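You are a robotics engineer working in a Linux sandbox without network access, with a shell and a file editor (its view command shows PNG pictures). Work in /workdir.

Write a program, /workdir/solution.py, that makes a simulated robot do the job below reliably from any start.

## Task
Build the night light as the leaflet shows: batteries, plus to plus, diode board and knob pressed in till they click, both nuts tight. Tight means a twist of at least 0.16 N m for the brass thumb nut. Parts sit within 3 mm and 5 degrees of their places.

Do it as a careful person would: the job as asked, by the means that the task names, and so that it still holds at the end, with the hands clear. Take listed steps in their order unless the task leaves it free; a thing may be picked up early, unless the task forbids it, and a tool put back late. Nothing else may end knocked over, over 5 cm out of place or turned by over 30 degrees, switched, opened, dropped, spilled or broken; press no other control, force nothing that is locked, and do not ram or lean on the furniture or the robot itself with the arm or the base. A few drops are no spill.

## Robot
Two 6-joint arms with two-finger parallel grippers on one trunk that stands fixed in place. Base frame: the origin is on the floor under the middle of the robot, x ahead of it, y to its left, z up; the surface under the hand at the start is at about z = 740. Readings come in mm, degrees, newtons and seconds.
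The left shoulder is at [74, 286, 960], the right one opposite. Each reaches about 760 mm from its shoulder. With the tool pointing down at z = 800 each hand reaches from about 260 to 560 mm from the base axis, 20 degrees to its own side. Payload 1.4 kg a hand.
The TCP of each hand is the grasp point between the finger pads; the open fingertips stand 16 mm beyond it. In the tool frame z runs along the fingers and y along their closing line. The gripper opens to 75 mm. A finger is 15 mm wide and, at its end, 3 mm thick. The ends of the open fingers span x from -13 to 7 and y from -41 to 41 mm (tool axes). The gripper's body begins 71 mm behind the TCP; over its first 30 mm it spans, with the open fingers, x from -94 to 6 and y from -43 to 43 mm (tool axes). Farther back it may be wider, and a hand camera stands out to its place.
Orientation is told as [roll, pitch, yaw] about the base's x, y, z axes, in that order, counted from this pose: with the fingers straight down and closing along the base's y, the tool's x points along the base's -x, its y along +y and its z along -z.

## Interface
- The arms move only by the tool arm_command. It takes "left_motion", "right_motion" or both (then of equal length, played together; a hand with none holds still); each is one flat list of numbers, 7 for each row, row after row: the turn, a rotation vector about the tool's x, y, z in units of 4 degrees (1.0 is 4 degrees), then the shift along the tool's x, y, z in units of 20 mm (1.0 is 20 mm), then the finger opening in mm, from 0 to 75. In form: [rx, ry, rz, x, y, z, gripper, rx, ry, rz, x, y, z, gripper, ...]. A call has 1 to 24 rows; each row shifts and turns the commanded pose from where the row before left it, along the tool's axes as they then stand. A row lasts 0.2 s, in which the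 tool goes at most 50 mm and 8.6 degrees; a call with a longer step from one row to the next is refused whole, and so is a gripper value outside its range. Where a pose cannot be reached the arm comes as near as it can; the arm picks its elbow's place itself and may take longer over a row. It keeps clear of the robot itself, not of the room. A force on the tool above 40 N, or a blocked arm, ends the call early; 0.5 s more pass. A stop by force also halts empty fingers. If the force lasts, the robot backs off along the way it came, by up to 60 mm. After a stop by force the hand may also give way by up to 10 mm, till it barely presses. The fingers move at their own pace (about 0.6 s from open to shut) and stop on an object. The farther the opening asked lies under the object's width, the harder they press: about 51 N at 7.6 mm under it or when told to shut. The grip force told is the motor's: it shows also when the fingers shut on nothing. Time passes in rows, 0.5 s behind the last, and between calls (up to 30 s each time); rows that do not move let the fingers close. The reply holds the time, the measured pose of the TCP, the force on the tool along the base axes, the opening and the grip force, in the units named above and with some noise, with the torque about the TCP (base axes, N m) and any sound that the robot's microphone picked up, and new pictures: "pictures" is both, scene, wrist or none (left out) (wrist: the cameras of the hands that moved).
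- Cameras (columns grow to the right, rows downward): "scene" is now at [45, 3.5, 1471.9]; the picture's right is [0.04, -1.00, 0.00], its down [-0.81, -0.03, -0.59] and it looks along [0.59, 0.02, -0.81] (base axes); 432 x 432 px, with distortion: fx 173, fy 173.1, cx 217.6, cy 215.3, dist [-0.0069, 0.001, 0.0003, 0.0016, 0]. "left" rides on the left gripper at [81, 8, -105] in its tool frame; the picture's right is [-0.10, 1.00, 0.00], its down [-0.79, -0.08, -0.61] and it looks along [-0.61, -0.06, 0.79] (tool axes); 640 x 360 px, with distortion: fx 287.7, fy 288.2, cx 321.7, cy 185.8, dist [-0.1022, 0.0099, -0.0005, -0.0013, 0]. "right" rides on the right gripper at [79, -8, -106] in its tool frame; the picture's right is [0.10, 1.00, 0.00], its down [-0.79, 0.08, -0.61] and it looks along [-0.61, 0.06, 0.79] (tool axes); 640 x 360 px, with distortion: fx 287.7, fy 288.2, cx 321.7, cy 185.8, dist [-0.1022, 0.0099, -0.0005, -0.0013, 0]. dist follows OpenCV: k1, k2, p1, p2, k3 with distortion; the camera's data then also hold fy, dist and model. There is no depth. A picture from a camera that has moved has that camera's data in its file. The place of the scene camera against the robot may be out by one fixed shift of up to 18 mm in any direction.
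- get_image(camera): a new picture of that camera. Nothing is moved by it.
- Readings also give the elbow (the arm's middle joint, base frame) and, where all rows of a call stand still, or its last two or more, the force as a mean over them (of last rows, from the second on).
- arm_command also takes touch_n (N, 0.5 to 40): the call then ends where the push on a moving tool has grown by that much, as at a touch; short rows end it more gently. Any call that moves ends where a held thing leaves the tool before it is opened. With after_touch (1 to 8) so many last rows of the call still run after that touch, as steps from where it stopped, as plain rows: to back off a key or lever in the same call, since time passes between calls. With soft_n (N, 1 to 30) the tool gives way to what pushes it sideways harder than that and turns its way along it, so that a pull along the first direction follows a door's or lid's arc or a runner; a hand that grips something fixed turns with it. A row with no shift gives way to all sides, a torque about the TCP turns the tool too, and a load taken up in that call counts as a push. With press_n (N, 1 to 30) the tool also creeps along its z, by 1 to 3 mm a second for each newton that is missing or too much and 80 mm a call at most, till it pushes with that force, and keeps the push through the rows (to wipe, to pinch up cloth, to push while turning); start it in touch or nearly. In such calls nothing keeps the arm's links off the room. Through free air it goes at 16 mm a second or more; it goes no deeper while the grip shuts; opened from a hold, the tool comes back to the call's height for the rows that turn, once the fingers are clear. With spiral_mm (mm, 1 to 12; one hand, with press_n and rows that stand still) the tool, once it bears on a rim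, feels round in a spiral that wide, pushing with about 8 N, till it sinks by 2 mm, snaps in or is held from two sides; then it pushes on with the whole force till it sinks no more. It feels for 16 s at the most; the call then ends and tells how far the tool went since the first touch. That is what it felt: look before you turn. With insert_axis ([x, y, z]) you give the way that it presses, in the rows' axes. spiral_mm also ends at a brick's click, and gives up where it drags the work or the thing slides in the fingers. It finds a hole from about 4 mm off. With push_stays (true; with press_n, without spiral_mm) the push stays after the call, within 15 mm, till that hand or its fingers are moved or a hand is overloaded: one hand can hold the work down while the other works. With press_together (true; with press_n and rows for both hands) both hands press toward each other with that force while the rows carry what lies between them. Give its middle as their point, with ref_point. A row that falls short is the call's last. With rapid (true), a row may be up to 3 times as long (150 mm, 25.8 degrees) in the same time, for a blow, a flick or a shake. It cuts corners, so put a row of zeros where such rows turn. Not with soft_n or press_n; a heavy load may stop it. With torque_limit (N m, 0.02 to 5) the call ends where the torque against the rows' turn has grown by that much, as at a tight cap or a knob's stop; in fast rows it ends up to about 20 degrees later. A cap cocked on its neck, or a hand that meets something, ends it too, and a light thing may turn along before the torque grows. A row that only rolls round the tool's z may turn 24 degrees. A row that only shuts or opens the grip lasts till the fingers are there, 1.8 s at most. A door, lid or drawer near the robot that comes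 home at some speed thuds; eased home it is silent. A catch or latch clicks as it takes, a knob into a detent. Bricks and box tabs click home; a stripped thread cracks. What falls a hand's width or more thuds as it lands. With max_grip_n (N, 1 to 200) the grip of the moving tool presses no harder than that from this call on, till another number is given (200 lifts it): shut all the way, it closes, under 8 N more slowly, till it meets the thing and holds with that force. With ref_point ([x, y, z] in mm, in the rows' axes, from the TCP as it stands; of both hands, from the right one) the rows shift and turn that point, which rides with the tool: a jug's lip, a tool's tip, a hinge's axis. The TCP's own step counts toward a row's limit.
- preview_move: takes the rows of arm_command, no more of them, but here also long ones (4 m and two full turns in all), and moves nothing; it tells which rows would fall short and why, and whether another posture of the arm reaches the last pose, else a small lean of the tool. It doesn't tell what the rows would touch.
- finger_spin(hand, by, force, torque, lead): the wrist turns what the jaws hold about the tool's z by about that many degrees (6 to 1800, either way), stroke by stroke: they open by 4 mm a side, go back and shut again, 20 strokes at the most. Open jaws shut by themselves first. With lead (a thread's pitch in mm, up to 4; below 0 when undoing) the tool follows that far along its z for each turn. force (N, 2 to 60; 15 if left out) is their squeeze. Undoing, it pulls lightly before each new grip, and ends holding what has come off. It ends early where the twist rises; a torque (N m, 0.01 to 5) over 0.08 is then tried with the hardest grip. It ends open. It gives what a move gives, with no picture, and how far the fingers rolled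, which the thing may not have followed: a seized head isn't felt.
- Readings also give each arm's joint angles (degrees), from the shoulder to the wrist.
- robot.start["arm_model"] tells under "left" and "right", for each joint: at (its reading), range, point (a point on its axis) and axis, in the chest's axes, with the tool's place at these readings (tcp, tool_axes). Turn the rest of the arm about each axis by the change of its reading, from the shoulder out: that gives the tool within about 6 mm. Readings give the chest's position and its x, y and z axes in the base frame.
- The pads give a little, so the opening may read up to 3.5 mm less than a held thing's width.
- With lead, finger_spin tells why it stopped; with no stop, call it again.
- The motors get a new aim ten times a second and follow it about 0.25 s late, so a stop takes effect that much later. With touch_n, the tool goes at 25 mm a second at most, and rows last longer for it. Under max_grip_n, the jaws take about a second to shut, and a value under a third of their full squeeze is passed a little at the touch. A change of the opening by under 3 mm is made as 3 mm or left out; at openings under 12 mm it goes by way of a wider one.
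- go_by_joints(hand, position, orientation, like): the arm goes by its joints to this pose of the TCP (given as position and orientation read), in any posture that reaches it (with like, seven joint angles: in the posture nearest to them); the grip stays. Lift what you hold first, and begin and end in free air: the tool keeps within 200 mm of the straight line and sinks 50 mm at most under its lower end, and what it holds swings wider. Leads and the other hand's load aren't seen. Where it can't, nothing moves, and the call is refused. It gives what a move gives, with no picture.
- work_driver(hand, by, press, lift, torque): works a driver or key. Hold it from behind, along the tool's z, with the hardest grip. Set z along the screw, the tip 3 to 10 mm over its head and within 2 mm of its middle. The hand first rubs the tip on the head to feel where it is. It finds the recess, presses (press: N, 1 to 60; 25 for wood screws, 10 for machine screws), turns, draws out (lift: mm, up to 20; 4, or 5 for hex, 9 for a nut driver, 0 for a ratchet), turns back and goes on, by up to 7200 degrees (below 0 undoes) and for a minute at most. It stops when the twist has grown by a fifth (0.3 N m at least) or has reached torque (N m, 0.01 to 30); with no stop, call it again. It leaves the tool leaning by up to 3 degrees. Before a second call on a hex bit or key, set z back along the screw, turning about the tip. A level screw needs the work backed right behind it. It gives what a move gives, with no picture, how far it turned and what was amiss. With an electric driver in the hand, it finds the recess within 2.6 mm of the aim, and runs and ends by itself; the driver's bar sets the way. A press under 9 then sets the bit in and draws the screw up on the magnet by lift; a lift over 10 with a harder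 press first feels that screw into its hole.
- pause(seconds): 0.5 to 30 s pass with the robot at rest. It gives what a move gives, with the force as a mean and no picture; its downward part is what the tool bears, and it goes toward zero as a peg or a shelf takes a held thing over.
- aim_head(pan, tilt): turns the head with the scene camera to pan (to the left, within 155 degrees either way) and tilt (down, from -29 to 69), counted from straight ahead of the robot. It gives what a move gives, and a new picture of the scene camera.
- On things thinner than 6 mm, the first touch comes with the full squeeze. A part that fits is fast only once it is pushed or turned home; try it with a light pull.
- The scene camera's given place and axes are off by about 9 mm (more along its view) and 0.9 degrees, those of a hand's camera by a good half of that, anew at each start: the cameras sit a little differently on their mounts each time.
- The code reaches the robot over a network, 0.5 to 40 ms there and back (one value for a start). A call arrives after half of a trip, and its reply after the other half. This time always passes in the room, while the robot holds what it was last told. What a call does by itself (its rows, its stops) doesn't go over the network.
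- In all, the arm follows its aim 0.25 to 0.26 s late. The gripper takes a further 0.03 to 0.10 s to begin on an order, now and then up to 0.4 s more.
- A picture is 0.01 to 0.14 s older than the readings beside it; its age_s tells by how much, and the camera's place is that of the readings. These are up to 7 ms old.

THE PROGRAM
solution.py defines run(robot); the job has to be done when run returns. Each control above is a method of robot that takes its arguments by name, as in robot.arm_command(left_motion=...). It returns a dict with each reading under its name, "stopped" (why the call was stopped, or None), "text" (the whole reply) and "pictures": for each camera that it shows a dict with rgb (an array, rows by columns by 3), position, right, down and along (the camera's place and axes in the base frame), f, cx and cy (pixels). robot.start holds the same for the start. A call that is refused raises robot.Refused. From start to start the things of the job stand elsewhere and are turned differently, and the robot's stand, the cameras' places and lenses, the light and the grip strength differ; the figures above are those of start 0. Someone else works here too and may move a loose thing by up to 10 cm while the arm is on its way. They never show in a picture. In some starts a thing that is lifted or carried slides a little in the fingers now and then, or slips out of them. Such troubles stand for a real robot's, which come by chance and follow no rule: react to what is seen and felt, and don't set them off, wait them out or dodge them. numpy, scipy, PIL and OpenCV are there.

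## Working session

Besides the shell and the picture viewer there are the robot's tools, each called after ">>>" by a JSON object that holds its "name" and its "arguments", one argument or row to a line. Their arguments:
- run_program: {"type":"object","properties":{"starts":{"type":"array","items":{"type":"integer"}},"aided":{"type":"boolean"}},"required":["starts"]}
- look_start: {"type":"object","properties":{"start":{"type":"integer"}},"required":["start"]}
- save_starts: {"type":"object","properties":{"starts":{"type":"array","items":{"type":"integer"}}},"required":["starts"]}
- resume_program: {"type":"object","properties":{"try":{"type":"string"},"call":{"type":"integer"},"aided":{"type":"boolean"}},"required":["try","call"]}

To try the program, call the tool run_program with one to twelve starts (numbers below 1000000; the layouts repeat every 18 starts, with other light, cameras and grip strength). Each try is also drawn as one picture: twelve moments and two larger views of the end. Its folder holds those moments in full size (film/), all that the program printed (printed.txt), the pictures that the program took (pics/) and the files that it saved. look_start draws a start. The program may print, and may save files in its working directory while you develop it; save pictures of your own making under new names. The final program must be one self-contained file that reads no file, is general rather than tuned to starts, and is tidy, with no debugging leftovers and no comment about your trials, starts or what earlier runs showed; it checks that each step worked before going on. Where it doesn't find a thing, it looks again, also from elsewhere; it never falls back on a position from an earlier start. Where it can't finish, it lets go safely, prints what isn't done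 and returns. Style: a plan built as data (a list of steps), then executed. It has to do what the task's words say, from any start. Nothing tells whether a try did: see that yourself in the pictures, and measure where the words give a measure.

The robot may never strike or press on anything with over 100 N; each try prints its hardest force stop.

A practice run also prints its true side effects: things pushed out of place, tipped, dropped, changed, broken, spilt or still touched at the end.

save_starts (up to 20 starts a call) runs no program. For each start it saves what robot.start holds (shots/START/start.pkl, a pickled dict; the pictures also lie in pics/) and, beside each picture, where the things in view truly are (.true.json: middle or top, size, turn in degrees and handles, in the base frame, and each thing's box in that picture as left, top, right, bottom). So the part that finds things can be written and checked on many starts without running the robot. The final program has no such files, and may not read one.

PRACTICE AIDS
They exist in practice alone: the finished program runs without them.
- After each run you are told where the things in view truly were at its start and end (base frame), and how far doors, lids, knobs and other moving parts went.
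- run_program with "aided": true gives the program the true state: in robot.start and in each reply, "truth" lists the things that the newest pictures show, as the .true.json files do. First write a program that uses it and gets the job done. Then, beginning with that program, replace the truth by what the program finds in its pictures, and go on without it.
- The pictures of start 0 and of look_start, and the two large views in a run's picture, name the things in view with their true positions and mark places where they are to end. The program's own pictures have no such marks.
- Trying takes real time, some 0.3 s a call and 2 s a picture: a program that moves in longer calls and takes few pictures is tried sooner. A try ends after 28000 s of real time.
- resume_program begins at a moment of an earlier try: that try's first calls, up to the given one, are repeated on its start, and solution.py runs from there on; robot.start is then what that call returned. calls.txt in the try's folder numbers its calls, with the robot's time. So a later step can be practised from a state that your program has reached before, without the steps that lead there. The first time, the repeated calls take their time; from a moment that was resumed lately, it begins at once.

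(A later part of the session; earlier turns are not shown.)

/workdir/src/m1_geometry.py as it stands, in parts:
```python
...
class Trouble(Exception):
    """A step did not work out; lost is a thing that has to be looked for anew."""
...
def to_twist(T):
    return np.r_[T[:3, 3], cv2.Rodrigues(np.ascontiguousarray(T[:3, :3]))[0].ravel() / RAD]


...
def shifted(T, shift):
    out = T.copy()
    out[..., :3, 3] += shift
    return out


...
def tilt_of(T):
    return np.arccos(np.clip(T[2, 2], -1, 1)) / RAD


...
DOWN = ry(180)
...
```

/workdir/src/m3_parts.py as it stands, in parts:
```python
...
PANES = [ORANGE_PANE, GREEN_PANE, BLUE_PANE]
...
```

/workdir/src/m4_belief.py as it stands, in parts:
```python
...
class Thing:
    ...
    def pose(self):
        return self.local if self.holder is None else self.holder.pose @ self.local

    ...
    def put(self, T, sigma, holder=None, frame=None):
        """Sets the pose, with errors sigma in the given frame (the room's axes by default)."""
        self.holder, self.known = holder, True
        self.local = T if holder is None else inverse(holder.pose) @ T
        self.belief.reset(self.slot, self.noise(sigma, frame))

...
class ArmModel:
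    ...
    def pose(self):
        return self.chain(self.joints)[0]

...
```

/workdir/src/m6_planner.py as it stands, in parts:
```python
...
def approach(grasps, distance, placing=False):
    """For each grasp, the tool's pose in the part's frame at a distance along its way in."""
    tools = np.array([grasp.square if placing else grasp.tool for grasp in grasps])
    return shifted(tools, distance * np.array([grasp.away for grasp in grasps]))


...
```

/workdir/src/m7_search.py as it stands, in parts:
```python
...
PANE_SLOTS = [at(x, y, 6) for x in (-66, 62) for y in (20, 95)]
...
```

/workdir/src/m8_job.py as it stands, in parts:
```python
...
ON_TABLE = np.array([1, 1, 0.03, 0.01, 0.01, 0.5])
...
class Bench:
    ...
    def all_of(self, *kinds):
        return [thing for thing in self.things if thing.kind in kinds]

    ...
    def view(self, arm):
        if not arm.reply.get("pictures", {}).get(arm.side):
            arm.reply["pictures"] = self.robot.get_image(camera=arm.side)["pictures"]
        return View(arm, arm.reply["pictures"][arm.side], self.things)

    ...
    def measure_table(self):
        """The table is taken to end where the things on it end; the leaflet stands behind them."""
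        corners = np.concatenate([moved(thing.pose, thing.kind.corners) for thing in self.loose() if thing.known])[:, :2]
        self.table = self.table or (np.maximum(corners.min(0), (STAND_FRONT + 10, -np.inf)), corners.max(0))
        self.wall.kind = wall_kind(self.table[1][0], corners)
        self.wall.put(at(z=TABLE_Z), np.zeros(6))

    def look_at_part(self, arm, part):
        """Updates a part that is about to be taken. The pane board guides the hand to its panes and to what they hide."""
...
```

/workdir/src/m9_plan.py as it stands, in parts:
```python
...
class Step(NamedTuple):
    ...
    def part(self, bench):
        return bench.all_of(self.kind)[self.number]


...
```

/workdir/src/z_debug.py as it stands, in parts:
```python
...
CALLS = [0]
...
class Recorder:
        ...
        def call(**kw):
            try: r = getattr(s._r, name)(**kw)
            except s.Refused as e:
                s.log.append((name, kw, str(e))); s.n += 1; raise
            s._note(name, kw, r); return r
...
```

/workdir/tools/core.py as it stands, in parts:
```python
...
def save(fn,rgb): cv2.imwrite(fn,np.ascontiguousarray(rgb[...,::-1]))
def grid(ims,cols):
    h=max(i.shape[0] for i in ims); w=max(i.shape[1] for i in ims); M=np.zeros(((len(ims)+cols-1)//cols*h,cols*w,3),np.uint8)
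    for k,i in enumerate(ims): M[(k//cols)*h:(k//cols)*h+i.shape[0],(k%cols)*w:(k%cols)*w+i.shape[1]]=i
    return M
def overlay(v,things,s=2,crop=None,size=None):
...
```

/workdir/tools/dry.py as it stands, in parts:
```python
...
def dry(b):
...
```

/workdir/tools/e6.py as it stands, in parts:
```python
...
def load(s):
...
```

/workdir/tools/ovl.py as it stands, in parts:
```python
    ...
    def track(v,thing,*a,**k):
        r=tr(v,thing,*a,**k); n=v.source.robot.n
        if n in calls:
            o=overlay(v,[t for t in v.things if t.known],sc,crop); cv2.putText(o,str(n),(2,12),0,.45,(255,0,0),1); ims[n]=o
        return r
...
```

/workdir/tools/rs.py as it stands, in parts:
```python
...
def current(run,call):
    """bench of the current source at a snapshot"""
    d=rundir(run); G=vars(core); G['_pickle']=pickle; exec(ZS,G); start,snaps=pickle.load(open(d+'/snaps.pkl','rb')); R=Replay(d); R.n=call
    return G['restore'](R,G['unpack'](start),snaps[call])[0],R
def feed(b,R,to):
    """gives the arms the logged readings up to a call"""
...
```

```bash
cd /workdir && cat src/z_debug.py; cat tools/dry.py; cat tools/rs.py; cat tools/sub.py tools/sm.sh tools/n.sh
```

```text
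# ---- development only
import pickle as _pickle, traceback as _tb, re as _re, sys as _sys
np.set_printoptions(precision=2, suppress=True, linewidth=200)
CALLS = [0]
_notes = open('notes.txt', 'w')
def note(*a): print(*a, file=_notes, flush=True)
_FULL = {'base': 'night light base', 'white frame': 'white acrylic frame', 'top plate': 'slotted top plate', 'knob': 'dimmer knob', 'battery': 'blue battery', 'nut': 'brass thumb nut', 'orange pane': 'orange acrylic pane', 'green pane': 'green acrylic pane', 'blue pane': 'blue acrylic pane'}
def truth(b, a, part):
    if not b.robot.truth: return ''
    if not a.reply.get('pictures'): a.play([a.command], picture=True)
    T = b.robot.truth
    c = [t for t in T if t['name'] == _FULL.get(part.name, part.name)]; B = b.robot.true_base
    if not c or B is None: return ''
    t = min(c, key=lambda t: np.linalg.norm(np.array(t['centre']) - part.position))
    return f"TRUE {moved(inverse(at(*B['centre'][:2], 743, B['yaw'])), t['centre'])} yaw {wrapped(t['yaw'] - B['yaw'])} tilt {t['tilt']} base {B['centre']} {B['yaw']}"
def sounds(a): return [l for l in a.reply['text'].split('\n') if not _re.match(r'(left|right|time|chest|head)', l)]
SNAPS = {}
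def snapshot(b, left):
    who = [None, *b.arms, *b.things]; ix = lambda x: [i for i, w in enumerate(who) if w is x][0]
    arms = [{k: (ix(v) if k == 'load' else v and dict(vars(v)) if k == 'grasp' else {a: c for a, c in v.items() if a != 'pictures'} if k == 'reply' else v) for k, v in vars(a).items() if k not in ('robot', 'belief')} for a in b.arms]
    SNAPS[b.robot.n] = _pickle.dumps(dict(P=b.belief.P, arms=arms, left=left, table=b.table, fitted=[ix(t) for t in b.fitted], homes={ix(t): T for t, T in getattr(b, 'homes', {}).items()},
        stage=STAGES.index(b.base.kind), things=[(ix(t.holder), t.local, t.known) for t in b.things]))
def restore(robot, start, blob):
    S = _pickle.loads(blob); own, robot.start = robot.start, start; b = Bench(robot); robot.start = own; who = [None, *b.arms, *b.things]
    b.belief.P[:] = S['P']; b.table = S['table']; b.fitted = {who[i] for i in S['fitted']}; b.homes = {who[i]: T for i, T in S['homes'].items()}; b.base.kind = STAGES[S['stage']]
    for a, d in zip(b.arms, S['arms']):
        vars(a).update(d); a.load = who[d['load']]
        if d['grasp']: a.grasp = Grasp.__new__(Grasp); vars(a.grasp).update(d['grasp'])
    for t, (h, T, k) in zip(b.things, S['things']): t.holder, t.local, t.known = who[h], T, k
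    if b.table: b.measure_table()
    return b, S['left']
def unpack(r): return dict(r, pictures={k: dict(p, rgb=cv2.imdecode(np.frombuffer(p['rgb'], np.uint8), 1)) for k, p in r['pictures'].items()})
class Recorder:
    def __init__(s, robot):
        s._r, s.start, s.Refused, s.log, s.truth, s.n, s.first, s.true_base = robot, robot.start, robot.Refused, [], [], 0, 0, None
        s._note('start', {}, robot.start)
    def _note(s, name, kw, r):
        c = {k: v for k, v in r.items() if k != 'pictures'}
        c['pictures'] = {k: dict(p, rgb=cv2.imencode('.png', p['rgb'], [cv2.IMWRITE_PNG_COMPRESSION, 1])[1].tobytes()) for k, p in (r.get('pictures') or {}).items()}
        s.log.append((name, kw, c)); s.n = CALLS[0] = len(s.log) - 1
        if r.get('truth'):
            s.truth = r['truth']; s.true_base = ([t for t in s.truth if t['name'] == 'night light base'] or [s.true_base])[0]
    def __getattr__(s, name):
        def call(**kw):
            try: r = getattr(s._r, name)(**kw)
            except s.Refused as e:
                s.log.append((name, kw, str(e))); s.n += 1; raise
            s._note(name, kw, r); return r
        return call
import time as _time
_run = run
RESUME, START = None, [None]
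def resumed(rec):
    path, call, count = RESUME
    START[0], snaps = _pickle.load(open(path, 'rb'))
    bench, left = restore(rec, unpack(START[0]), snaps[call]); steps = list(PLAN)[-left:]
    while steps and count and execute(bench, steps): steps.pop(0); count -= 1
    snapshot(bench, len(steps))
    if count: withdraw(bench)
def run(robot):
    rec = Recorder(robot)
    try: resumed(rec) if RESUME else _run(rec)
    except Exception: note(_tb.format_exc()); print('EXC', _tb.format_exc()[-300:])
    finally: note('cpu', _time.process_time()); _pickle.dump(rec.log, open('log.pkl', 'wb')); _pickle.dump((START[0] or rec.log[0][2], SNAPS), open('snaps.pkl', 'wb'))
# planner-only dry run: parts are teleported
from e7 import *
import core
def setup(s):
    b,shots,tr=load(s); last={}
    for t in tr:
        x=[x for x in b.all_of(NAMES[t['name']]) if not x.known]
        if not x: continue
        x=x[0]; T=truth_pose(t); tl=t.get('tilt',0) if x.kind is not BATTERY else 0
        x.put(T,np.ones(6)); last[x]=tl
    boards=b.all_of(*BOARDS)
    for x,tl in last.items():
        if tl>3:
            T=min(rests(x.kind,x.pose,boards),key=lambda r:abs(tilt_of(r[0])-tl))[0]; x.put(T,np.ones(6))
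    b.measure_table(); return b
def teleport(b,part,goals,lift):
    out=''
    for _ in range(3):
        m=b.planner(part).plan(goals(),lift,lambda:b.spots(part)); a=m.arm; g=m.grasp
        out+=f' {a.side[0]}{m.cost:.0f}'+('' if m.final else '>')
        T=part.pose@approach([g],45)[0]; T=T if a.room(T)>3 else part.pose@approach([g],28)[0]
        try:
            a.motors=a.joints_for(at(270,a.sign*420,950,a.sign*30)@DOWN); a.opening=a.grip=max(45,g.width+2*m.gap); out+="."; route(a,a.joints_for(T),b.obstacles); out=out[:-1]; T=part.pose@approach([g],26)[0]
            a.motors=a.motors_for(a.joints_for(T)); a.opening=a.grip=g.width; part.put(a.pose@inverse(g.square),np.ones(6),a); a.load=part
            route(a,a.joints_for(shifted(m.goal,UP*lift)@g.square),b.obstacles)
        except Trouble as e: out+='[ROUTE]'
        a.load=None; part.put(m.goal,np.ones(6))
        if m.final: return out,m
def dry(b):
    line=''; steps=list(PLAN)
    while steps:
        st=steps[0]; part=st.part(b)
        try:
            if st.kind not in PANES[1:]:
                S=choose_station(b,steps)
                if S is not None: line+=f' | BASE({S[0,3]:.0f},{S[1,3]:.0f},{yaw_of(S):.0f})'+teleport(b,b.base,lambda:S[None],28)[0]
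            o,m=teleport(b,part,lambda:b.base.pose@st.seat.places,st.seat.drop+18); line+=' | '+part.name[:3]+o
            if part.kind is NUT: line+=f'/{Spindle(b,m.arm,part,st.seat).span:.0f}'
        except Trouble as e: line+=f' | {part.name} FAIL {e}'; part.put(b.base.pose@st.seat.places[0],np.ones(6))
        part.put(part.pose,np.ones(6),b.base)
        if part.kind in LAYERS: b.base.kind=STAGES[LAYERS.index(part.kind)+1]; part.known=False
        steps.pop(0)
    return line
if __name__=='__main__':
  for s in map(int,sys.argv[1:]):
    f=open(f'/workdir/fits/dry{s}.txt','w'); core.note=lambda *a:print(*a,file=f,flush=True)
    t0=time.time(); b=setup(s); print(s,dry(b),'%.0fs'%(time.time()-t0),flush=True)
from core import *
import core, io, contextlib as _c
Z=open('/workdir/src/z_debug.py').read(); ZS=Z[Z.index('SNAPS = {}'):Z.index('class Recorder')]
def rundir(run): return glob.glob('/workdir/runs/'+run+'*')[0]
def from_snap(run,stop,hook=None,verbose=False):
    """replays the run's own code from the last snapshot before stop; returns globals, bench"""
    d=rundir(run); G={'__name__':'sol','_pickle':pickle}; exec(compile(open(d+'/solution.py').read().split('# ---- development only')[0],'sol','exec'),G); exec(ZS,G)
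    G['note']=(lambda *a:print(*a,file=sys.stderr)) if verbose else (lambda *a:None); G['CALLS']=[0]; G['sounds']=lambda a:''; G['snapshot']=lambda *a:None
    G['truth']=lambda b,a,p:(a.reply.get('pictures') or a.play([a.command],picture=True)) and '' if b.robot.log[0][2].get('truth') else ''
    if hook: hook(G)
    start,snaps=pickle.load(open(d+'/snaps.pkl','rb')); notes=open(d+'/notes.txt').read()
    import re; firsts=[int(x) for x in re.findall(r'try 0 call (\d+)',notes)]
    call=max(c for c in snaps if c<stop and c in firsts); R=Replay(d,stop); R.n=call
    b,left=G['restore'](R,G['unpack'](start),snaps[call])
    try:
        with _c.redirect_stdout(io.StringIO()): G['execute'](b,list(G['PLAN'])[-left:])
    except EndOfLog: pass
    return G,b,R
def current(run,call):
    """bench of the current source at a snapshot"""
    d=rundir(run); G=vars(core); G['_pickle']=pickle; exec(ZS,G); start,snaps=pickle.load(open(d+'/snaps.pkl','rb')); R=Replay(d); R.n=call
    return G['restore'](R,G['unpack'](start),snaps[call])[0],R
def feed(b,R,to):
    """gives the arms the logged readings up to a call"""
    while R.n<to:
        R.n+=1; n,kw,r=R.log[R.n]
        if isinstance(r,str): continue
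        side=kw.get('hand') or kw.get('camera') or ('left' if 'left_motion' in kw else 'right'); a=b.arms[side=='right']
        if n=='get_image': a.reply['pictures']=R.get(R.n)['pictures']
        else: a.reply=R.get(R.n); a.take_reading(a.reply)
    return a
def sub(fn,*pairs):
    fn='/workdir/src/'+fn; import glob; fn=glob.glob(fn+'*')[0]; s=open(fn).read()
    for a,b in zip(pairs[::2],pairs[1::2]):
        assert s.count(a)==1,(fn,s.count(a),a)
        s=s.replace(a,b)
    open(fn,'w').write(s)
#!/bin/bash
# sm.sh run : one line per step
for d in /workdir/runs/$1*; do echo "## $d"; python3 - $d/notes.txt <<'P'
import sys,re
cur=None
def out():
    if cur: print(cur['h'],'|',' '.join(cur['m']),'| lands',cur['l'],'strokes' if cur['s'] else '',cur['s'] or '','F' if cur['f'] else '',cur['f'] or '',cur['t'])
for l in open(sys.argv[1]):
    if l.startswith('=='): out(); m=re.match(r'== (\w+ ?\w*).* try (\d+) call (\d+) t (\d+)',l); cur=dict(h=f'{m[1]}#{m[2]} c{m[3]} t{m[4]}',m=[],l=0,s=0,f=0,t='')
    elif m:=re.match(r'  ([\w ]+): (left|right) cost ([\d.]+) final (\w)',l): cur['m'].append(('B:' if m[1]=='base' else '')+m[2][0]+str(round(float(m[3])))+('' if m[4]=='T' else '>'))
    elif 'landed' in l: cur['l']+=1
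    elif 'stroke' in l: cur['s']+=1
    elif re.match(r'    \[\d+\] .* False',l): cur['f']+=1
    elif l.startswith('TROUBLE') or l.startswith('Traceback') or 'Error' in l: cur['t']+=l.strip()[:110]
    elif l.startswith('cpu'): cur['t']+=' '+l[:8]
out()
P
done
#!/bin/bash
# n.sh run_start [from-pattern] [lines] : compact notes
f=$(ls -d /workdir/runs/$1*)/notes.txt
grep -v "^      try\|  station [a-z]" $f | sed 's/  */ /g; s/\[ /[/g; s/ \]/]/g' | awk -v p="${2:-.}" '$0~p{on=1} on' | head -${3:-60} | cut -c1-${4:-190}
```

```bash
cd /workdir && cat tools/e7.py | head -40; cat tools/core.py; cat tools/e9.py; cat tools/ovl.py; cat tools/i1.py; ls runs
```

```text
from e6 import *
def note(*a): print(*a)
import core; core.note=note
def prep(s):
    b,shots,tr=load(s); S=Search(b.belief,b.things)
    for a,r in shots:
        a.reply=r; a.take_reading(r); v=View(a,r['pictures'][a.side],b.things)
        if a.opening>28: v.track(Fingers(a))
        S.add(v)
    for k in range(len(S.shots)): S.recall(k).draw_mask()
    return b,S,tr
def err(t,tr):
    c=moved(t.pose,(t.kind.low+t.kind.high)/2); u=min([u for u in tr if NAMES[u['name']] is t.kind],key=lambda u:np.linalg.norm(c-u['centre']))
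    return c-u['centre'],wrapped(yaw_of(t.pose)-u['yaw']),tilt_of(t.pose),u['tilt']
if __name__=='__main__':
  for s in map(int,sys.argv[1:]):
    b,S,tr=prep(s)
    for t,turns in zip(b.things[:3],((0,180),(0,90,180,270),(0,90))):
        t0=time.time(); G=S.guesses(t.kind,740,3); t1=time.time()
        o,T,tally=S.choose(t,[(T@rz(k),(50,50,.1,.05,.05,10),i) for T,i in G for k in turns]); S.suppose(t,*o)
        print(s,t.name,'%.1f %.1f'%(t1-t0,time.time()-t1),tally,err(t,tr))
import glob,pickle,sys,time,json
sys.path.insert(0,'/workdir/tools')
for _f in sorted(glob.glob('/workdir/src/m[0-9]*.py')): exec(compile(open(_f).read(),_f,'exec'))
CALLS=[0]
def note(*a): pass
np.set_printoptions(precision=2,suppress=True,linewidth=200)
def save(fn,rgb): cv2.imwrite(fn,np.ascontiguousarray(rgb[...,::-1]))
def grid(ims,cols):
    h=max(i.shape[0] for i in ims); w=max(i.shape[1] for i in ims); M=np.zeros(((len(ims)+cols-1)//cols*h,cols*w,3),np.uint8)
    for k,i in enumerate(ims): M[(k//cols)*h:(k//cols)*h+i.shape[0],(k%cols)*w:(k%cols)*w+i.shape[1]]=i
    return M
def overlay(v,things,s=2,crop=None,size=None):
    o=cv2.resize(v.rgb,None,fx=s,fy=s,interpolation=cv2.INTER_CUBIC); U=[]
    for t in things:
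        rel=inverse(v.source.camera)@t.pose; e=v.visible_edges(t,rel)
        if len(e)==0: continue
        px,n=v.outline(e,rel,0); tg,st=v.snap(px,n,e[:,9:],2); ok=(st>1.5)&(abs(((tg-px)*n).sum(1))<.8); U.append(px)
        for u,k in zip(px,ok): cv2.circle(o,(int((u[0]+.5)*s),int((u[1]+.5)*s)),1 if s>1.6 else 0,(0,255,0) if k else (255,0,0),-1)
    if size and U:
        c=(np.concatenate(U).min(0)+np.concatenate(U).max(0))/2*s; x0=int(np.clip(c[0]-size[0]/2,0,o.shape[1]-size[0])); y0=int(np.clip(c[1]-size[1]/2,0,o.shape[0]-size[1])); o=o[y0:y0+size[1],x0:x0+size[0]]
    if crop: o=o[int(crop[1]*s):int(crop[3]*s),int(crop[0]*s):int(crop[2]*s)]
    return np.ascontiguousarray(o)
KINDS={'night light base':BASE,'walnut frame':WALNUT_FRAME,'white acrylic frame':WHITE_FRAME,'slotted top plate':TOP,'diode board':DIODE,'dimmer knob':KNOB,'blue battery':BATTERY,'brass thumb nut':NUT,'orange acrylic pane':ORANGE_PANE,'green acrylic pane':GREEN_PANE,'blue acrylic pane':BLUE_PANE}
def truth_pose(t):
    c=t['centre']; n=t['name']
    if n=='night light base': return at(c[0],c[1],743,t['yaw'])
    return at(c[0],c[1],c[2]-(0 if n=='blue battery' else t['size'][2]/2),t['yaw'])
class EndOfLog(BaseException): pass
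class Replay:
    class Refused(Exception): pass
    def __init__(s,d,stop=None):
        s.log=pickle.load(open(d+'/log.pkl','rb')); s.n=0; s.stop=stop; s.start=s.get(0)
    def get(s,i):
        r=s.log[i][2]
        if isinstance(r,str): raise s.Refused(r)
        return dict(r,pictures={k:dict(p,rgb=cv2.imdecode(np.frombuffer(p['rgb'],np.uint8),1)) for k,p in r['pictures'].items()})
    def __getattr__(s,name):
        def call(**kw):
            s.n+=1
            if s.n>=len(s.log) or (s.stop and s.n>s.stop): raise EndOfLog()
            if s.log[s.n][0]!=name: print('DIVERGED',s.n,name,s.log[s.n][0]); raise EndOfLog()
            return s.get(s.n)
        return call
def replay_to(d,stop,hook=None):
    """run the run's own solution.py against its log up to a call; returns its globals and the locals of its frames"""
    d=glob.glob('/workdir/runs/'+d+'*')[0]; G={'__name__':'sol'}; src=open(d+'/solution.py').read().split('# ---- development only')[0]; exec(compile(src,'sol','exec'),G)
    if hook: hook(G)
    R=Replay(d,stop); import io,contextlib; loc={}
    try:
        with contextlib.redirect_stdout(io.StringIO()): G['run'](R)
    except EndOfLog:
        tb=sys.exc_info()[2]
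        while tb:
            for k,v in tb.tb_frame.f_locals.items(): loc.setdefault(k,v)
            tb=tb.tb_next
    return G,loc,R
def free_fit(v,thing,sig=(3,3,3,2,2,2)):
    """pose in camera, from this picture alone"""
    B=v.source.belief; P=B.P.copy(); thing.belief.P[thing.slot,thing.slot]+=np.diag(np.array(sig,float)**2); f=v.fit(thing); B.P[:]=P; return f
class Cam:
    def __init__(s,d): s.lens=d['lens']; s.camera=inverse(d['rel'])
def mkview(d):
    v=View(Cam(d),d['im'],[]); v.free=np.unpackbits(d['free']).reshape(360,640); return v
def rect(v,T,z,xr,yr,s):
    X,Y=np.meshgrid(np.arange(xr[0],xr[1],1/s),np.arange(yr[1],yr[0],-1/s)); P=moved(T,np.stack([X,Y,X*0+z],-1)); px=v.pixels(P)
    o=sample(v.rgb,px,cv2.INTER_CUBIC).astype(np.float32); o[sample(v.free,px)==0]=np.nan; return o
def ticks(o,xr,yr,s,d=10):
    o=np.ascontiguousarray(o)
    for x in range(int(xr[0]),int(xr[1]),d): p=int((x-xr[0])*s); cv2.line(o,(p,0),(p,6),(255,0,0)); cv2.putText(o,str(x),(p-10,16),0,.35,(255,255,0))
    for y in range(int(yr[0]),int(yr[1]),d): p=int((yr[1]-y)*s); cv2.line(o,(0,p),(6,p),(255,0,0)); cv2.putText(o,str(y),(8,p+4),0,.35,(255,255,0))
    return o
from e7 import *
for s in map(int,sys.argv[1:]):
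    f=open(f'/workdir/fits/log{s}.txt','w'); core.note=lambda *a:print(*a,file=f,flush=True)
    t0=time.time(); b,S,tr=prep(s); line=''
    for t in b.things[:-1]:
        if not S.find(t): line+=f' | {t.name} MISSING {S.tally}'; continue
        e=err(t,tr); yaw=0 if t.kind.spins==2 else e[1] if t.kind in (BASE,TOP,BATTERY,PANE_BOARD,*PANES) else wrapped(2*e[1])/2
        sh=S.tally[0]/S.tally.sum()
        if np.linalg.norm(e[0])>4.5 or abs(yaw)>3 or (abs(e[2]-e[3])>3 and t.kind is not BATTERY) or sh<.75: line+=f' | {t.name} {sh:.2f} {e[0].round(0)} yaw {yaw:.0f} tilt {e[2]:.0f}/{e[3]}'
    print(s,'%.0fs'%(time.time()-t0),line,flush=True)
# ovl.py run cols scale crop|- call... : replays the run's own solution and draws the belief after the looks at these calls
from rs import *
run,cols,sc=sys.argv[1],int(sys.argv[2]),float(sys.argv[3]); crop=None if sys.argv[4]=='-' else [int(x) for x in sys.argv[4].split(',')]
calls=[int(a) for a in sys.argv[5:]]; ims={}
def hook(G):
    tr=G['View'].track
    def track(v,thing,*a,**k):
        r=tr(v,thing,*a,**k); n=v.source.robot.n
        if n in calls:
            o=overlay(v,[t for t in v.things if t.known],sc,crop); cv2.putText(o,str(n),(2,12),0,.45,(255,0,0),1); ims[n]=o
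        return r
    G['View'].track=track
for n in sorted(calls)[::-1]:
    if n not in ims: from_snap(run,n,hook)
save('/workdir/view/a.png',grid([ims[n] for n in calls if n in ims],cols))
# i1.py run stop : belief changes at each look
from rs import *
def hook(G):
    tr=G['View'].track
    def track(v,thing,*a,**k):
        arm=v.source; base=v.things[0]
        def st(): return np.r_[to_twist(inverse(base.pose)@arm.load.pose) if arm.load else np.zeros(6)]
        s0=st(); r=tr(v,thing,*a,**k)
        if r is not None and arm.load and thing.name!='diode board':
            A=arm.load.twists()-base.twists(); A=adjoint(inverse(arm.load.pose))@A; sd=np.sqrt(np.diag(A@arm.belief.P@A.T))
            print(arm.robot.n,thing.name[:5],r,'rel',st(),'d',st()-s0,'sd',sd,'base',to_twist(base.pose)[[0,1,2,5]],file=sys.stderr)
        return r
    G['View'].track=track
from_snap(sys.argv[1],int(sys.argv[2]),hook)
002_start1
003_start2
004_start2
005_start8
006_start12
006_start17
006_start2
007_start17
008_start17
009_start7
010_start7
011_start2
012_start17
013_start17
014_start5
015_start11
016_start17
016_start35
017_start17
017_start35
017_start53
017_start71
018_start17
018_start35
018_start53
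018_start71
019_start53
020_start53
021_start17
021_start35
021_start71
022_start17
022_start35
022_start53
023_start53
024_start17
025_start53
026_start53
027_start0
027_start1
027_start2
027_start3
027_start4
027_start5
027_start6
027_start7
027_start8
028_start10
028_start11
028_start12
028_start13
028_start14
028_start15
028_start16
028_start17
028_start9
029_start20
029_start22
029_start27
029_start89
030_start24
030_start32
```

```bash
cd /workdir && python3 - <<'E'
s=open('tools/dry.py').read()
s=s.replace("""    b.measure_table(); return b""","""    for x in b.all_of(*PANES): x.put(x.pose,np.ones(6),b.board)
    b.measure_table(); return b""")
s=s.replace("""        a.load=None; part.put(m.goal,np.ones(6))
""","""        a.load=None; part.put(m.goal,np.ones(6))
""")
s=s.replace("""        T=part.pose@approach([g],45)[0]; T=T""","""        if part.kind in PANES: out+=f'(t{tilt_of(g.square@DOWN):.0f} l{g.lean:.0f})'
        if part.kind in PANES and not m.final:
            b.board.put(shifted(b.board.pose,DRAW),np.ones(6)); continue
        T=part.pose@approach([g],45)[0]; T=T""")
s=s.replace("""        if m.final: return out,m
""","""        if m.final: return out,m
    raise Trouble('too many '+out)
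""")
open('tools/dry.py','w').write(s)
E
cat tools/all.sh; (python3 tools/dry.py 6 7 13 9 > fits/dA.txt 2>&1 &) ; python3 tools/dry.py 0 3 10 1 2>&1; cat fits/dA.txt
```

```text
#!/bin/bash
# all.sh script : run on 18 layouts in two processes
cd /workdir; export OMP_NUM_THREADS=1 OPENBLAS_NUM_THREADS=1
python3 $1 0 2 4 6 8 10 12 14 16 > /tmp/a.txt 2>&1 &
python3 $1 1 3 5 7 9 11 13 15 17 > /tmp/b.txt 2>&1; wait; cat /tmp/a.txt /tmp/b.txt | sort -n -s
0  | bat r2 | BASE(422,0,120) l1 | bat r2 | dio r1 | wal l1 | whi l16> l1 | top l3 | nut r12> l0/220 | nut r0/220 | kno r0 | ora r0(t0 l0) | gre r4>(t0 l-9) r1(t10 l0) | blu r6(t0 l0) 50s
3  | BASE(372,0,90) l1 | bat r2 | bat r4 | dio r0 | wal l1 | whi l7 | top l2 | nut r8> l0/220 | nut r0/220 | kno r0 | ora r1(t10 l0) | gre r4>(t0 l-9) r3(t10 l0) | blu r7(t0 l0) 51s
10  | BASE(364,0,-90) l1 | bat r12> r2 | bat l3 | dio r1 | wal l1 | whi l15> l1 | top l2 | nut r0/220 | nut r8> l0/220 | kno r0 | ora r0(t0 l0) | gre r4>(t0 l-9) r1(t0 l0) | blu r6(t10 l0) 37s
1  | BASE(399,75,-150) l0 | bat l9 | bat l4 | dio r0 | wal l1 | whi l1 | top l2 | nut r7/220 | nut r8> l0/220 | kno l1 | ora r1(t10 l0) | gre r2(t10 l0) | blu r7(t20 l0) 46s
6  | BASE(363,0,90) l0 | bat r2 | bat r3 | dio r0 | wal l1 | whi l2 | top l2 | nut r12> l0/220 | nut r11> r0/220 | kno r0 | ora r1(t10 l0) | gre r4>(t0 l-9) r3(t10 l0) | blu r6(t0 l0) 77s
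7  | BASE(364,150,-90) l2 | bat l2 | bat l4 | dio r1 | wal l1 | whi l19> l1 | top l6 | nut r0/220 | nut l2/220 | kno l0 | ora r1(t10 l0) | gre r4>(t0 l9) r4(t20 l0) | blu r11(t30 l0) 54s
```

```bash
cd /workdir && cat fits/dA.txt; tools/n.sh 030_start32 "== orange" 150 170
```

```text
6  | BASE(363,0,90) l0 | bat r2 | bat r3 | dio r0 | wal l1 | whi l2 | top l2 | nut r12> l0/220 | nut r11> r0/220 | kno r0 | ora r1(t10 l0) | gre r4>(t0 l-9) r3(t10 l0) | blu r6(t0 l0) 77s
7  | BASE(364,150,-90) l2 | bat l2 | bat l4 | dio r1 | wal l1 | whi l19> l1 | top l6 | nut r0/220 | nut l2/220 | kno l0 | ora r1(t10 l0) | gre r4>(t0 l9) r4(t20 l0) | blu r11(t30 l0) 54s
== orange pane try 0 call 1017 t 1581
 station 221 [346.94 173.53 743.18 0.1 -0.08 -117.42] [8.74 8.74]
 orange pane: left cost 2.1 final True gap 8.0 tool [-4.17 0. 59.68 0. -20. 0.] goal [314.27 145.4 769.67 0.1 -0.08 -117.42]
 [1020] orange pane True 0.94/31/1.8 slip 0 
 [1021] orange pane True 0.94/29/1.4 slip 0 
 steer 0 miss 1.70 [0. 0. 0. 0.32 -0.26 0.]
 grasp err [2.91 -0.37 3.48 0.23 0.31 -0.16]
 [1027] orange pane None None 
 in hand [-3.11 -0.02 -3.97 -0.06 -0.34 -0.] 3.3 [-0.6, 0.3, -1.9]
 [1029] base True 1.00/362/1.7 slip 0 
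 [1029] diode board None None 
 [1029] orange pane None None 
 [1031] base True 1.00/378/1.3 slip 0 
 [1031] diode board None None 
 [1031] orange pane None None 
 steer 4 miss 0.29 [0. 1.23 0. -0.04 0.01 -0.04]
 [1036] base True 0.99/347/1.7 slip 0 
 [1036] diode board None None 
 [1036] orange pane None None 
 steer 2 miss 0.33 [0. 1.21 0. 0.06 -0.05 -0.09]
 [1039] base True 0.99/353/1.4 slip 0 
 [1039] diode board None None 
 [1039] orange pane None None 
 steer 2 miss 0.14 [0. 1.23 0. -0.03 0.01 0.01]
 [1042] base True 1.00/349/1.9 slip 0 
 [1042] diode board None None 
 [1042] orange pane None None 
 steer 2 miss 0.50 [0. 1.21 0. -0.05 0.06 -0.11]
 hover [0.25 3.22 24.01] 6.0065259936055355 [28. 14. 120. 47. 72. -90.] [-0.18 -0.67 -0.04 -0.3 0. 0.14]
 sunk [0.62 -0.89 13.34] -4.656079623918046 [-0.9, -0.9, 1.1]
 [1046] base True 1.00/351/0.8 slip 0 
 [1046] diode board None None 
 [1046] orange pane None None 
 landed (0, 0) [-0.01 0.1 13.79] -4.213262520005671 TRUE [40.22 -15.99 69.] yaw 1.0 tilt 1 base [346.0, 174.0, 769.0] -118.0
 lowered [-0.43 0.64 1.01] [0.8, -1.4, 10.9]
 [1048] base True 0.98/355/0.7 slip 0 
 [1048] diode board None None 
 [1048] orange pane None None 
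 down [0.05 0.08 1.11 0.06 0.08 1.1]
 [1051] base True 0.97/337/0.8 slip 0 
 [1051] diode board None None 
 [1051] orange pane True 0.90/27/1.7 slip 0 
 left [0.11 0.02 0.08] 0.5926884362022485 TRUE [41.1 -15.52 56.] yaw 0.0 tilt 0 base [346.0, 174.0, 769.0] -118.0
== green pane try 0 call 1051 t 1626
 green pane: right cost 2.1 final True gap 8.0 tool [4.17 -0. 94.68 31.26 -0. 177.27] goal [327.11 138.37 769.66 0.12 -0.1 -117.71]
 [1056] green pane True 0.59/44/2.2 slip 1 
TROUBLE call 1056: the green pane has been moved
== green pane try 1 call 1056 t 1641
 green pane: right cost 6.1 final True gap 8.0 tool [4.17 -0. 94.68 31.26 -0. 177.27] goal [327.11 138.37 769.65 0.12 -0.1 -117.71]
 [1059] green pane False None 0.48/33/1.0
TROUBLE call 1059: the green pane is not where it was
== green pane try 2 call 1059 t 1646
 found green pane True [498.91 -207.03 745.93 -0.21 0.09 -89.61] [168. 24.]
 green pane: right cost 10.1 final True gap 8.0 tool [4.17 -0. 94.68 31.26 -0. 177.27] goal [327.11 138.37 769.65 0.12 -0.1 -117.71]
 [1070] green pane True 0.57/43/1.9 slip 0.25 
 [1071] green pane True 0.67/47/1.5 slip 1 
 steer 2 miss 2.70 [0. 0. 0. -0.01 -0.83 0.]
 grasp err [-2.38 3.47 2.02 -0.61 0.07 -0.]
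 [1077] green pane True 0.77/27/2.3 slip 0.25 
 in hand [2.35 0.21 -1.98 -0. -0.17 -2.55] 2.9 [0.3, 0.1, -2.4]
 [1079] base True 0.92/398/1.7 slip 0 
 [1079] diode board None None 
 [1079] green pane True 0.74/25/2.3 slip 0 
 [1081] base True 0.95/365/2.0 slip 0 
 [1081] diode board None None 
 [1081] green pane True 0.68/23/1.9 slip 0 
 steer 5 miss 0.51 [0. 0.28 0. 0.09 0.02 -0.01]
 [1087] base True 0.94/370/1.0 slip 0 
 [1087] diode board None None 
 [1087] green pane True 0.69/25/3.5 slip 0.25 
 steer 5 miss 2.60 [0. 0.47 0. -0.38 -0.31 -0.03]
 [1093] base True 0.94/376/1.3 slip 0 
 [1093] diode board None None 
 [1093] green pane True 0.56/20/2.1 slip 0 
 steer 2 miss 0.37 [0. 0.52 0. -0.05 -0.02 0.09]
 [1096] base True 0.94/374/1.8 slip 0 
 [1096] diode board None None 
 [1096] green pane True 0.71/27/3.5 slip 0 
 steer 1 miss 0.15 [0. 0.53 0. -0.01 0.04 0.06]
 hover [-1.55 -0. 22.66] 4.657219172603462 [57. 51. 53. 58. 90. -2.] [-0.1 -0.73 0.1 -0.24 0.13 -0.]
 sunk [-0.86 0.47 21.78] 3.779954455444525 [-0.4, -1.1, 4.1]
 rubbed [1.81 0.88 21.15] 3.146940930471672 [-1.7, -2.0, 3.7]
 [1100] base True 0.96/349/1.0 slip 0 
 [1100] diode board None None 
 [1100] green pane True 0.71/27/4.5 slip 0 
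 landed (0, 0) [2.02 1.89 20.87] 2.8724142734191247 TRUE [50.47 3.05 94.] yaw -2.0 tilt 4 base [346.0, 174.0, 769.0] -118.0
 [1104] base True 0.91/384/1.3 slip 0 
 [1104] diode board None None 
 [1104] green pane True 0.68/25/2.4 slip 0 
 steer 5 miss 0.38 [0. 0.98 0. 0.03 -0.07 0.02]
 [1111] base True 0.93/388/1.0 slip 0 
 [1111] diode board None None 
 [1111] green pane True 0.65/26/4.4 slip 0 
 steer 3 miss 0.41 [0. 0.7 0. 0.01 0.1 0.08]
 [1115] base True 0.92/383/1.3 slip 0 
 [1115] diode board None None 
 [1115] green pane True 0.86/31/2.8 slip 0.25 
 steer 5 miss 0.96 [0. 0.94 0. -0.16 -0.05 0.04]
 [1122] base True 0.92/380/0.7 slip 0 
 [1122] diode board None None 
 [1122] green pane True 0.74/25/1.7 slip 0.25 
 steer 3 miss 0.44 [0. 0.69 0. -0.04 -0.09 -0.06]
 hover [-1.76 0.41 24.02] 6.0217059734261085 [58. 52. 51. 58. 91. -2.] [0.02 -0.43 -0.16 -0.37 0.21 -0.]
 sunk [-1.69 0.42 22.78] 4.782906171716334 [-4.7, -5.0, 2.1]
 rubbed [-0.61 0.03 19.48] 1.4754423525287876 [-3.4, -5.0, 2.9]
 [1128] base True 0.95/401/1.4 slip 0 
 [1128] diode board None None 
 [1128] green pane True 0.94/33/1.5 slip 1 
 landed (0, 0) [3.72 -3.42 23.37] 5.366037905241413 TRUE [41.18 -0.76 89.] yaw 0.0 tilt 5 base [346.0, 174.0, 769.0] -118.0
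 [1134] base True 0.93/393/1.5 slip 0 
 [1134] diode board None None 
 [1134] green pane True 0.63/34/3.9 slip 0 
 steer 5 miss 9.88 [0. 1.32 0. -1.67 0.69 0.03]
 [1143] base True 0.91/397/2.3 slip 0 
 [1143] diode board None None 
 [1143] green pane True 0.75/24/2.1 slip 1 
 steer 5 miss 11.91 [0. 0.23 0. 2.02 0.87 0.02]
 [1152] base True 0.90/381/1.4 slip 0 
 [1152] diode board None None 
 [1152] green pane True 0.56/22/3.5 slip 1 
 steer 5 miss 45.44 [0. -1.15 0. -6.98 3.25 3.27]
TROUBLE call 1161: the right arm has stopped short: stopped in row 7 (right hand): the arm was blocked; the commanded pose is now the measured one
== green pane try 3 call 1161 t 1775
 [1167] fingers True 0.97/107/4.7 slip 0 
 [1169] fingers True 0.95/104/2.0 slip 0 
 found base True [343.77 169.84 743. 0.06 -0.02 -119.14] [2480. 96.]
 found pane board True [403.49 -145.23 739.99 -0.03 -0. -89.72] [552. 37.]
 found frame board True [401.16 501.18 739.99 0. 0.04 -90.15] [815. 1.]
 found blue pane True [498.15 -79.04 745.97 -0.09 0.15 -89.77] [145. 5.]
 [1187] base True 0.91/110/1.5 slip 0 
 [1187] diode board None None 
 [1187] green pane False None 0.41/12/2.5
 [1190] base True 0.93/152/1.6 slip 0 
 [1190] diode board None None 
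 [1190] green pane True 0.57/34/3.2 slip 1 
 steer 5 miss 7.44 [0. 4.2 0. 0.73 -1.58 0.01]
 [1199] base None None 
 [1199] diode board None None 
 [1199] green pane True 0.61/36/1.1 slip 0 
 steer 5 miss 4.05 [0. 0.27 0. 1.36 0.14 -0.09]
 [1207] base None None 
 [1207] diode board None None 
 [1207] green pane True 0.61/36/1.1 slip 0 
 steer 5 miss 0.92 [0. 0.31 0. 0.07 0.08 -0.21]
 [1213] base None None 
 [1213] diode board None None 
 [1213] green pane True 0.63/37/1.2 slip 0 
 steer 5 miss 0.39 [0. 0.34 0. -0.03 0.04 -0.08]
 hover [-0.97 -0.33 20.86] 2.862682571301278 [58. 29. 141. -72. 92. 2.] [-0.18 -0.89 -0.31 -1.44 0.65 0.17]
 sunk [2.44 -0.08 11.36] -6.636269569005137 [-0.9, -0.4, 1.4]
```

```bash
cd /workdir && cat fits/dA.txt; python3 - <<'E'
s=open('src/z_debug.py').read()
s=s.replace("""    if b.table: b.measure_table()
""","""    for t in b.all_of(*PANES):
        if t.holder is None and t.known: t.put(t.pose, (0.8, 0.8, 0.3, 0.6, 0.6, 0.4), b.board)
    if b.table: b.measure_table()
""")
open('src/z_debug.py','w').write(s)
E
cat > tools/p1.py <<'E'
# p1.py run snapcall name call.. : new code's look_at_part on logged pictures
from rs import *
core.note=lambda *a:print(*a)
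run,sc,name=sys.argv[1],int(sys.argv[2]),sys.argv[3]; b,R=current(run,sc); part=[t for t in b.things if t.name.startswith(name)][0]; ims=[]
for n in map(int,sys.argv[4:]):
    a=feed(b,R,n); CALLS[0]=n
    try: b.look_at_part(a,part)
    except Trouble as e: print('TR',e)
    print(to_twist(part.pose),to_twist(b.board.pose))
    ims.append(overlay(b.view(a),[t for t in b.things if t.known],1.5))
save('/workdir/view/a.png',grid(ims,2))
E
python3 tools/p1.py 030_start32 1051 green 1056 1059 1070 1071; python3 - <<'E'
import pickle
L=pickle.load(open('/workdir/runs/030_start32/log.pkl','rb'))
for n in (1056,1071):
    print([(t['name'],t['centre'],t['yaw']) for t in L[n][2]['truth'] if 'pane' in t['name']])
E
```

```text
6  | BASE(363,0,90) l0 | bat r2 | bat r3 | dio r0 | wal l1 | whi l2 | top l2 | nut r12> l0/220 | nut r11> r0/220 | kno r0 | ora r1(t10 l0) | gre r4>(t0 l-9) r3(t10 l0) | blu r6(t0 l0) 77s
7  | BASE(364,150,-90) l2 | bat l2 | bat l4 | dio r1 | wal l1 | whi l19> l1 | top l6 | nut r0/220 | nut l2/220 | kno l0 | ora r1(t10 l0) | gre r4>(t0 l9) r4(t20 l0) | blu r11(t30 l0) 54s
    [1056] pane board True 0.99/161/1.4 slip 0 
    [1056] green pane True 0.64/51/1.1 slip 0 
    [1056] blue pane True 0.96/88/1.1 slip 0 
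[ 498.88 -207.71  745.95   -0.58   -0.06  -89.91] [ 404.07 -145.08  739.99   -0.05    0.01  -90.03]
    [1059] pane board True 1.00/148/0.8 slip 0 
    [1059] green pane True 0.72/53/2.8 slip 0 
    [1059] blue pane True 0.96/91/1.0 slip 0 
[ 499.29 -208.73  745.8     0.34    0.17  -90.02] [ 404.08 -145.11  739.99   -0.04    0.01  -90.04]
    [1070] pane board True 1.00/145/1.2 slip 0 
    [1070] green pane True 0.69/56/1.1 slip 0 
    [1070] blue pane True 0.96/88/1.0 slip 0 
[ 499.29 -208.71  745.79    0.49    0.3   -90.02] [ 404.08 -145.03  739.99   -0.04    0.01  -90.02]
    [1071] pane board True 1.00/140/1.7 slip 0 
    [1071] green pane True 0.66/52/2.2 slip 0 
    [1071] blue pane True 0.95/83/1.2 slip 0 
[ 499.41 -208.84  745.67    0.62    0.25  -90.04] [ 404.09 -145.07  739.99   -0.04    0.01  -90.02]
[('orange acrylic pane', [313.0, 145.0, 799.0], -118.0), ('green acrylic pane', [498.0, -207.0, 793.0], -90.0), ('blue acrylic pane', [497.0, -79.0, 810.0], -90.0), ('pane parts board', [402.0, -145.0, 750.0], -90.0)]
[('orange acrylic pane', [313.0, 145.0, 799.0], -118.0), ('green acrylic pane', [498.0, -207.0, 793.0], -90.0), ('blue acrylic pane', [497.0, -79.0, 810.0], -90.0), ('pane parts board', [402.0, -145.0, 750.0], -90.0)]
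```

View /workdir/view/a.png

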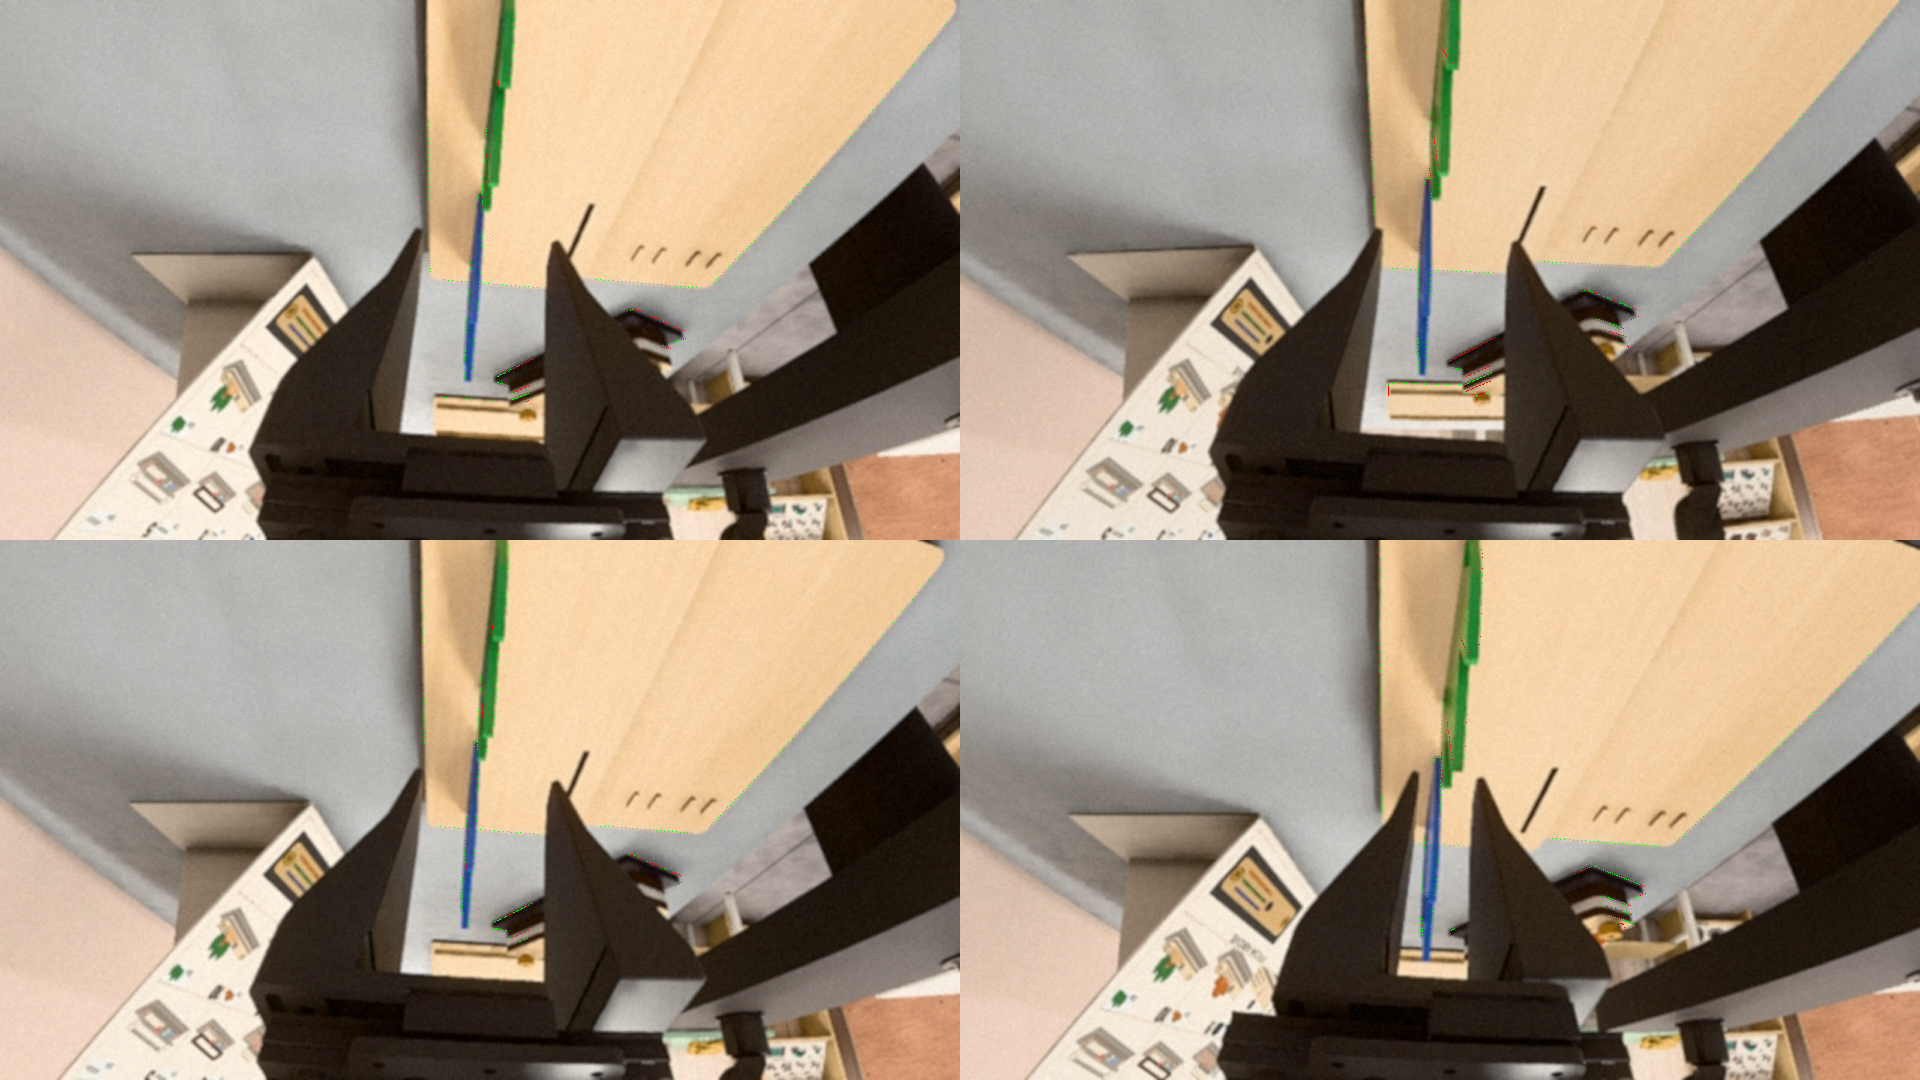

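```bash
cd /workdir && cat > tools/p2.py <<'E'
# p2.py run snapcall name crop call.. : overlay of board-based pane pose, zoomed
from rs import *
core.note=lambda *a:print(*a)
run,sc,name=sys.argv[1],int(sys.argv[2]),sys.argv[3]; crop=[int(x) for x in sys.argv[4].split(',')]; b,R=current(run,sc); part=[t for t in b.things if t.name.startswith(name)][0]; ims=[]
part.put(b.board.pose@min(PANE_SLOTS,key=lambda S:np.linalg.norm((S-part.local)[:3,3])),np.full(6,.01),b.board)
for n in map(int,sys.argv[5:]):
    a=feed(b,R,n); CALLS[0]=n; v=b.view(a); v.track(b.board,ON_TABLE*6)
    print(to_twist(part.pose),to_twist(b.board.pose))
    ims.append(overlay(v,[t for t in b.things if t.known],5,crop))
save('/workdir/view/a.png',grid(ims,4))
E
python3 tools/p2.py 030_start32 1051 green 295,0,375,170 1056 1059 1070 1071
```

```text
    [1056] pane board True 0.99/161/1.4 slip 0 
[ 499.05 -207.15  745.95   -0.05    0.01  -90.03] [ 404.08 -145.1   739.99   -0.05    0.01  -90.03]
    [1059] pane board True 1.00/148/0.9 slip 0 
[ 499.08 -207.12  745.96   -0.05    0.01  -90.03] [ 404.11 -145.07  739.99   -0.05    0.01  -90.03]
    [1070] pane board True 1.00/145/1.3 slip 0 
[ 499.1  -207.    745.96   -0.04    0.01  -90.01] [ 404.11 -144.98  739.99   -0.04    0.01  -90.01]
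    [1071] pane board True 1.00/140/1.7 slip 0 
[ 499.08 -207.07  745.96   -0.04    0.01  -90.02] [ 404.09 -145.05  739.99   -0.04    0.01  -90.02]
```

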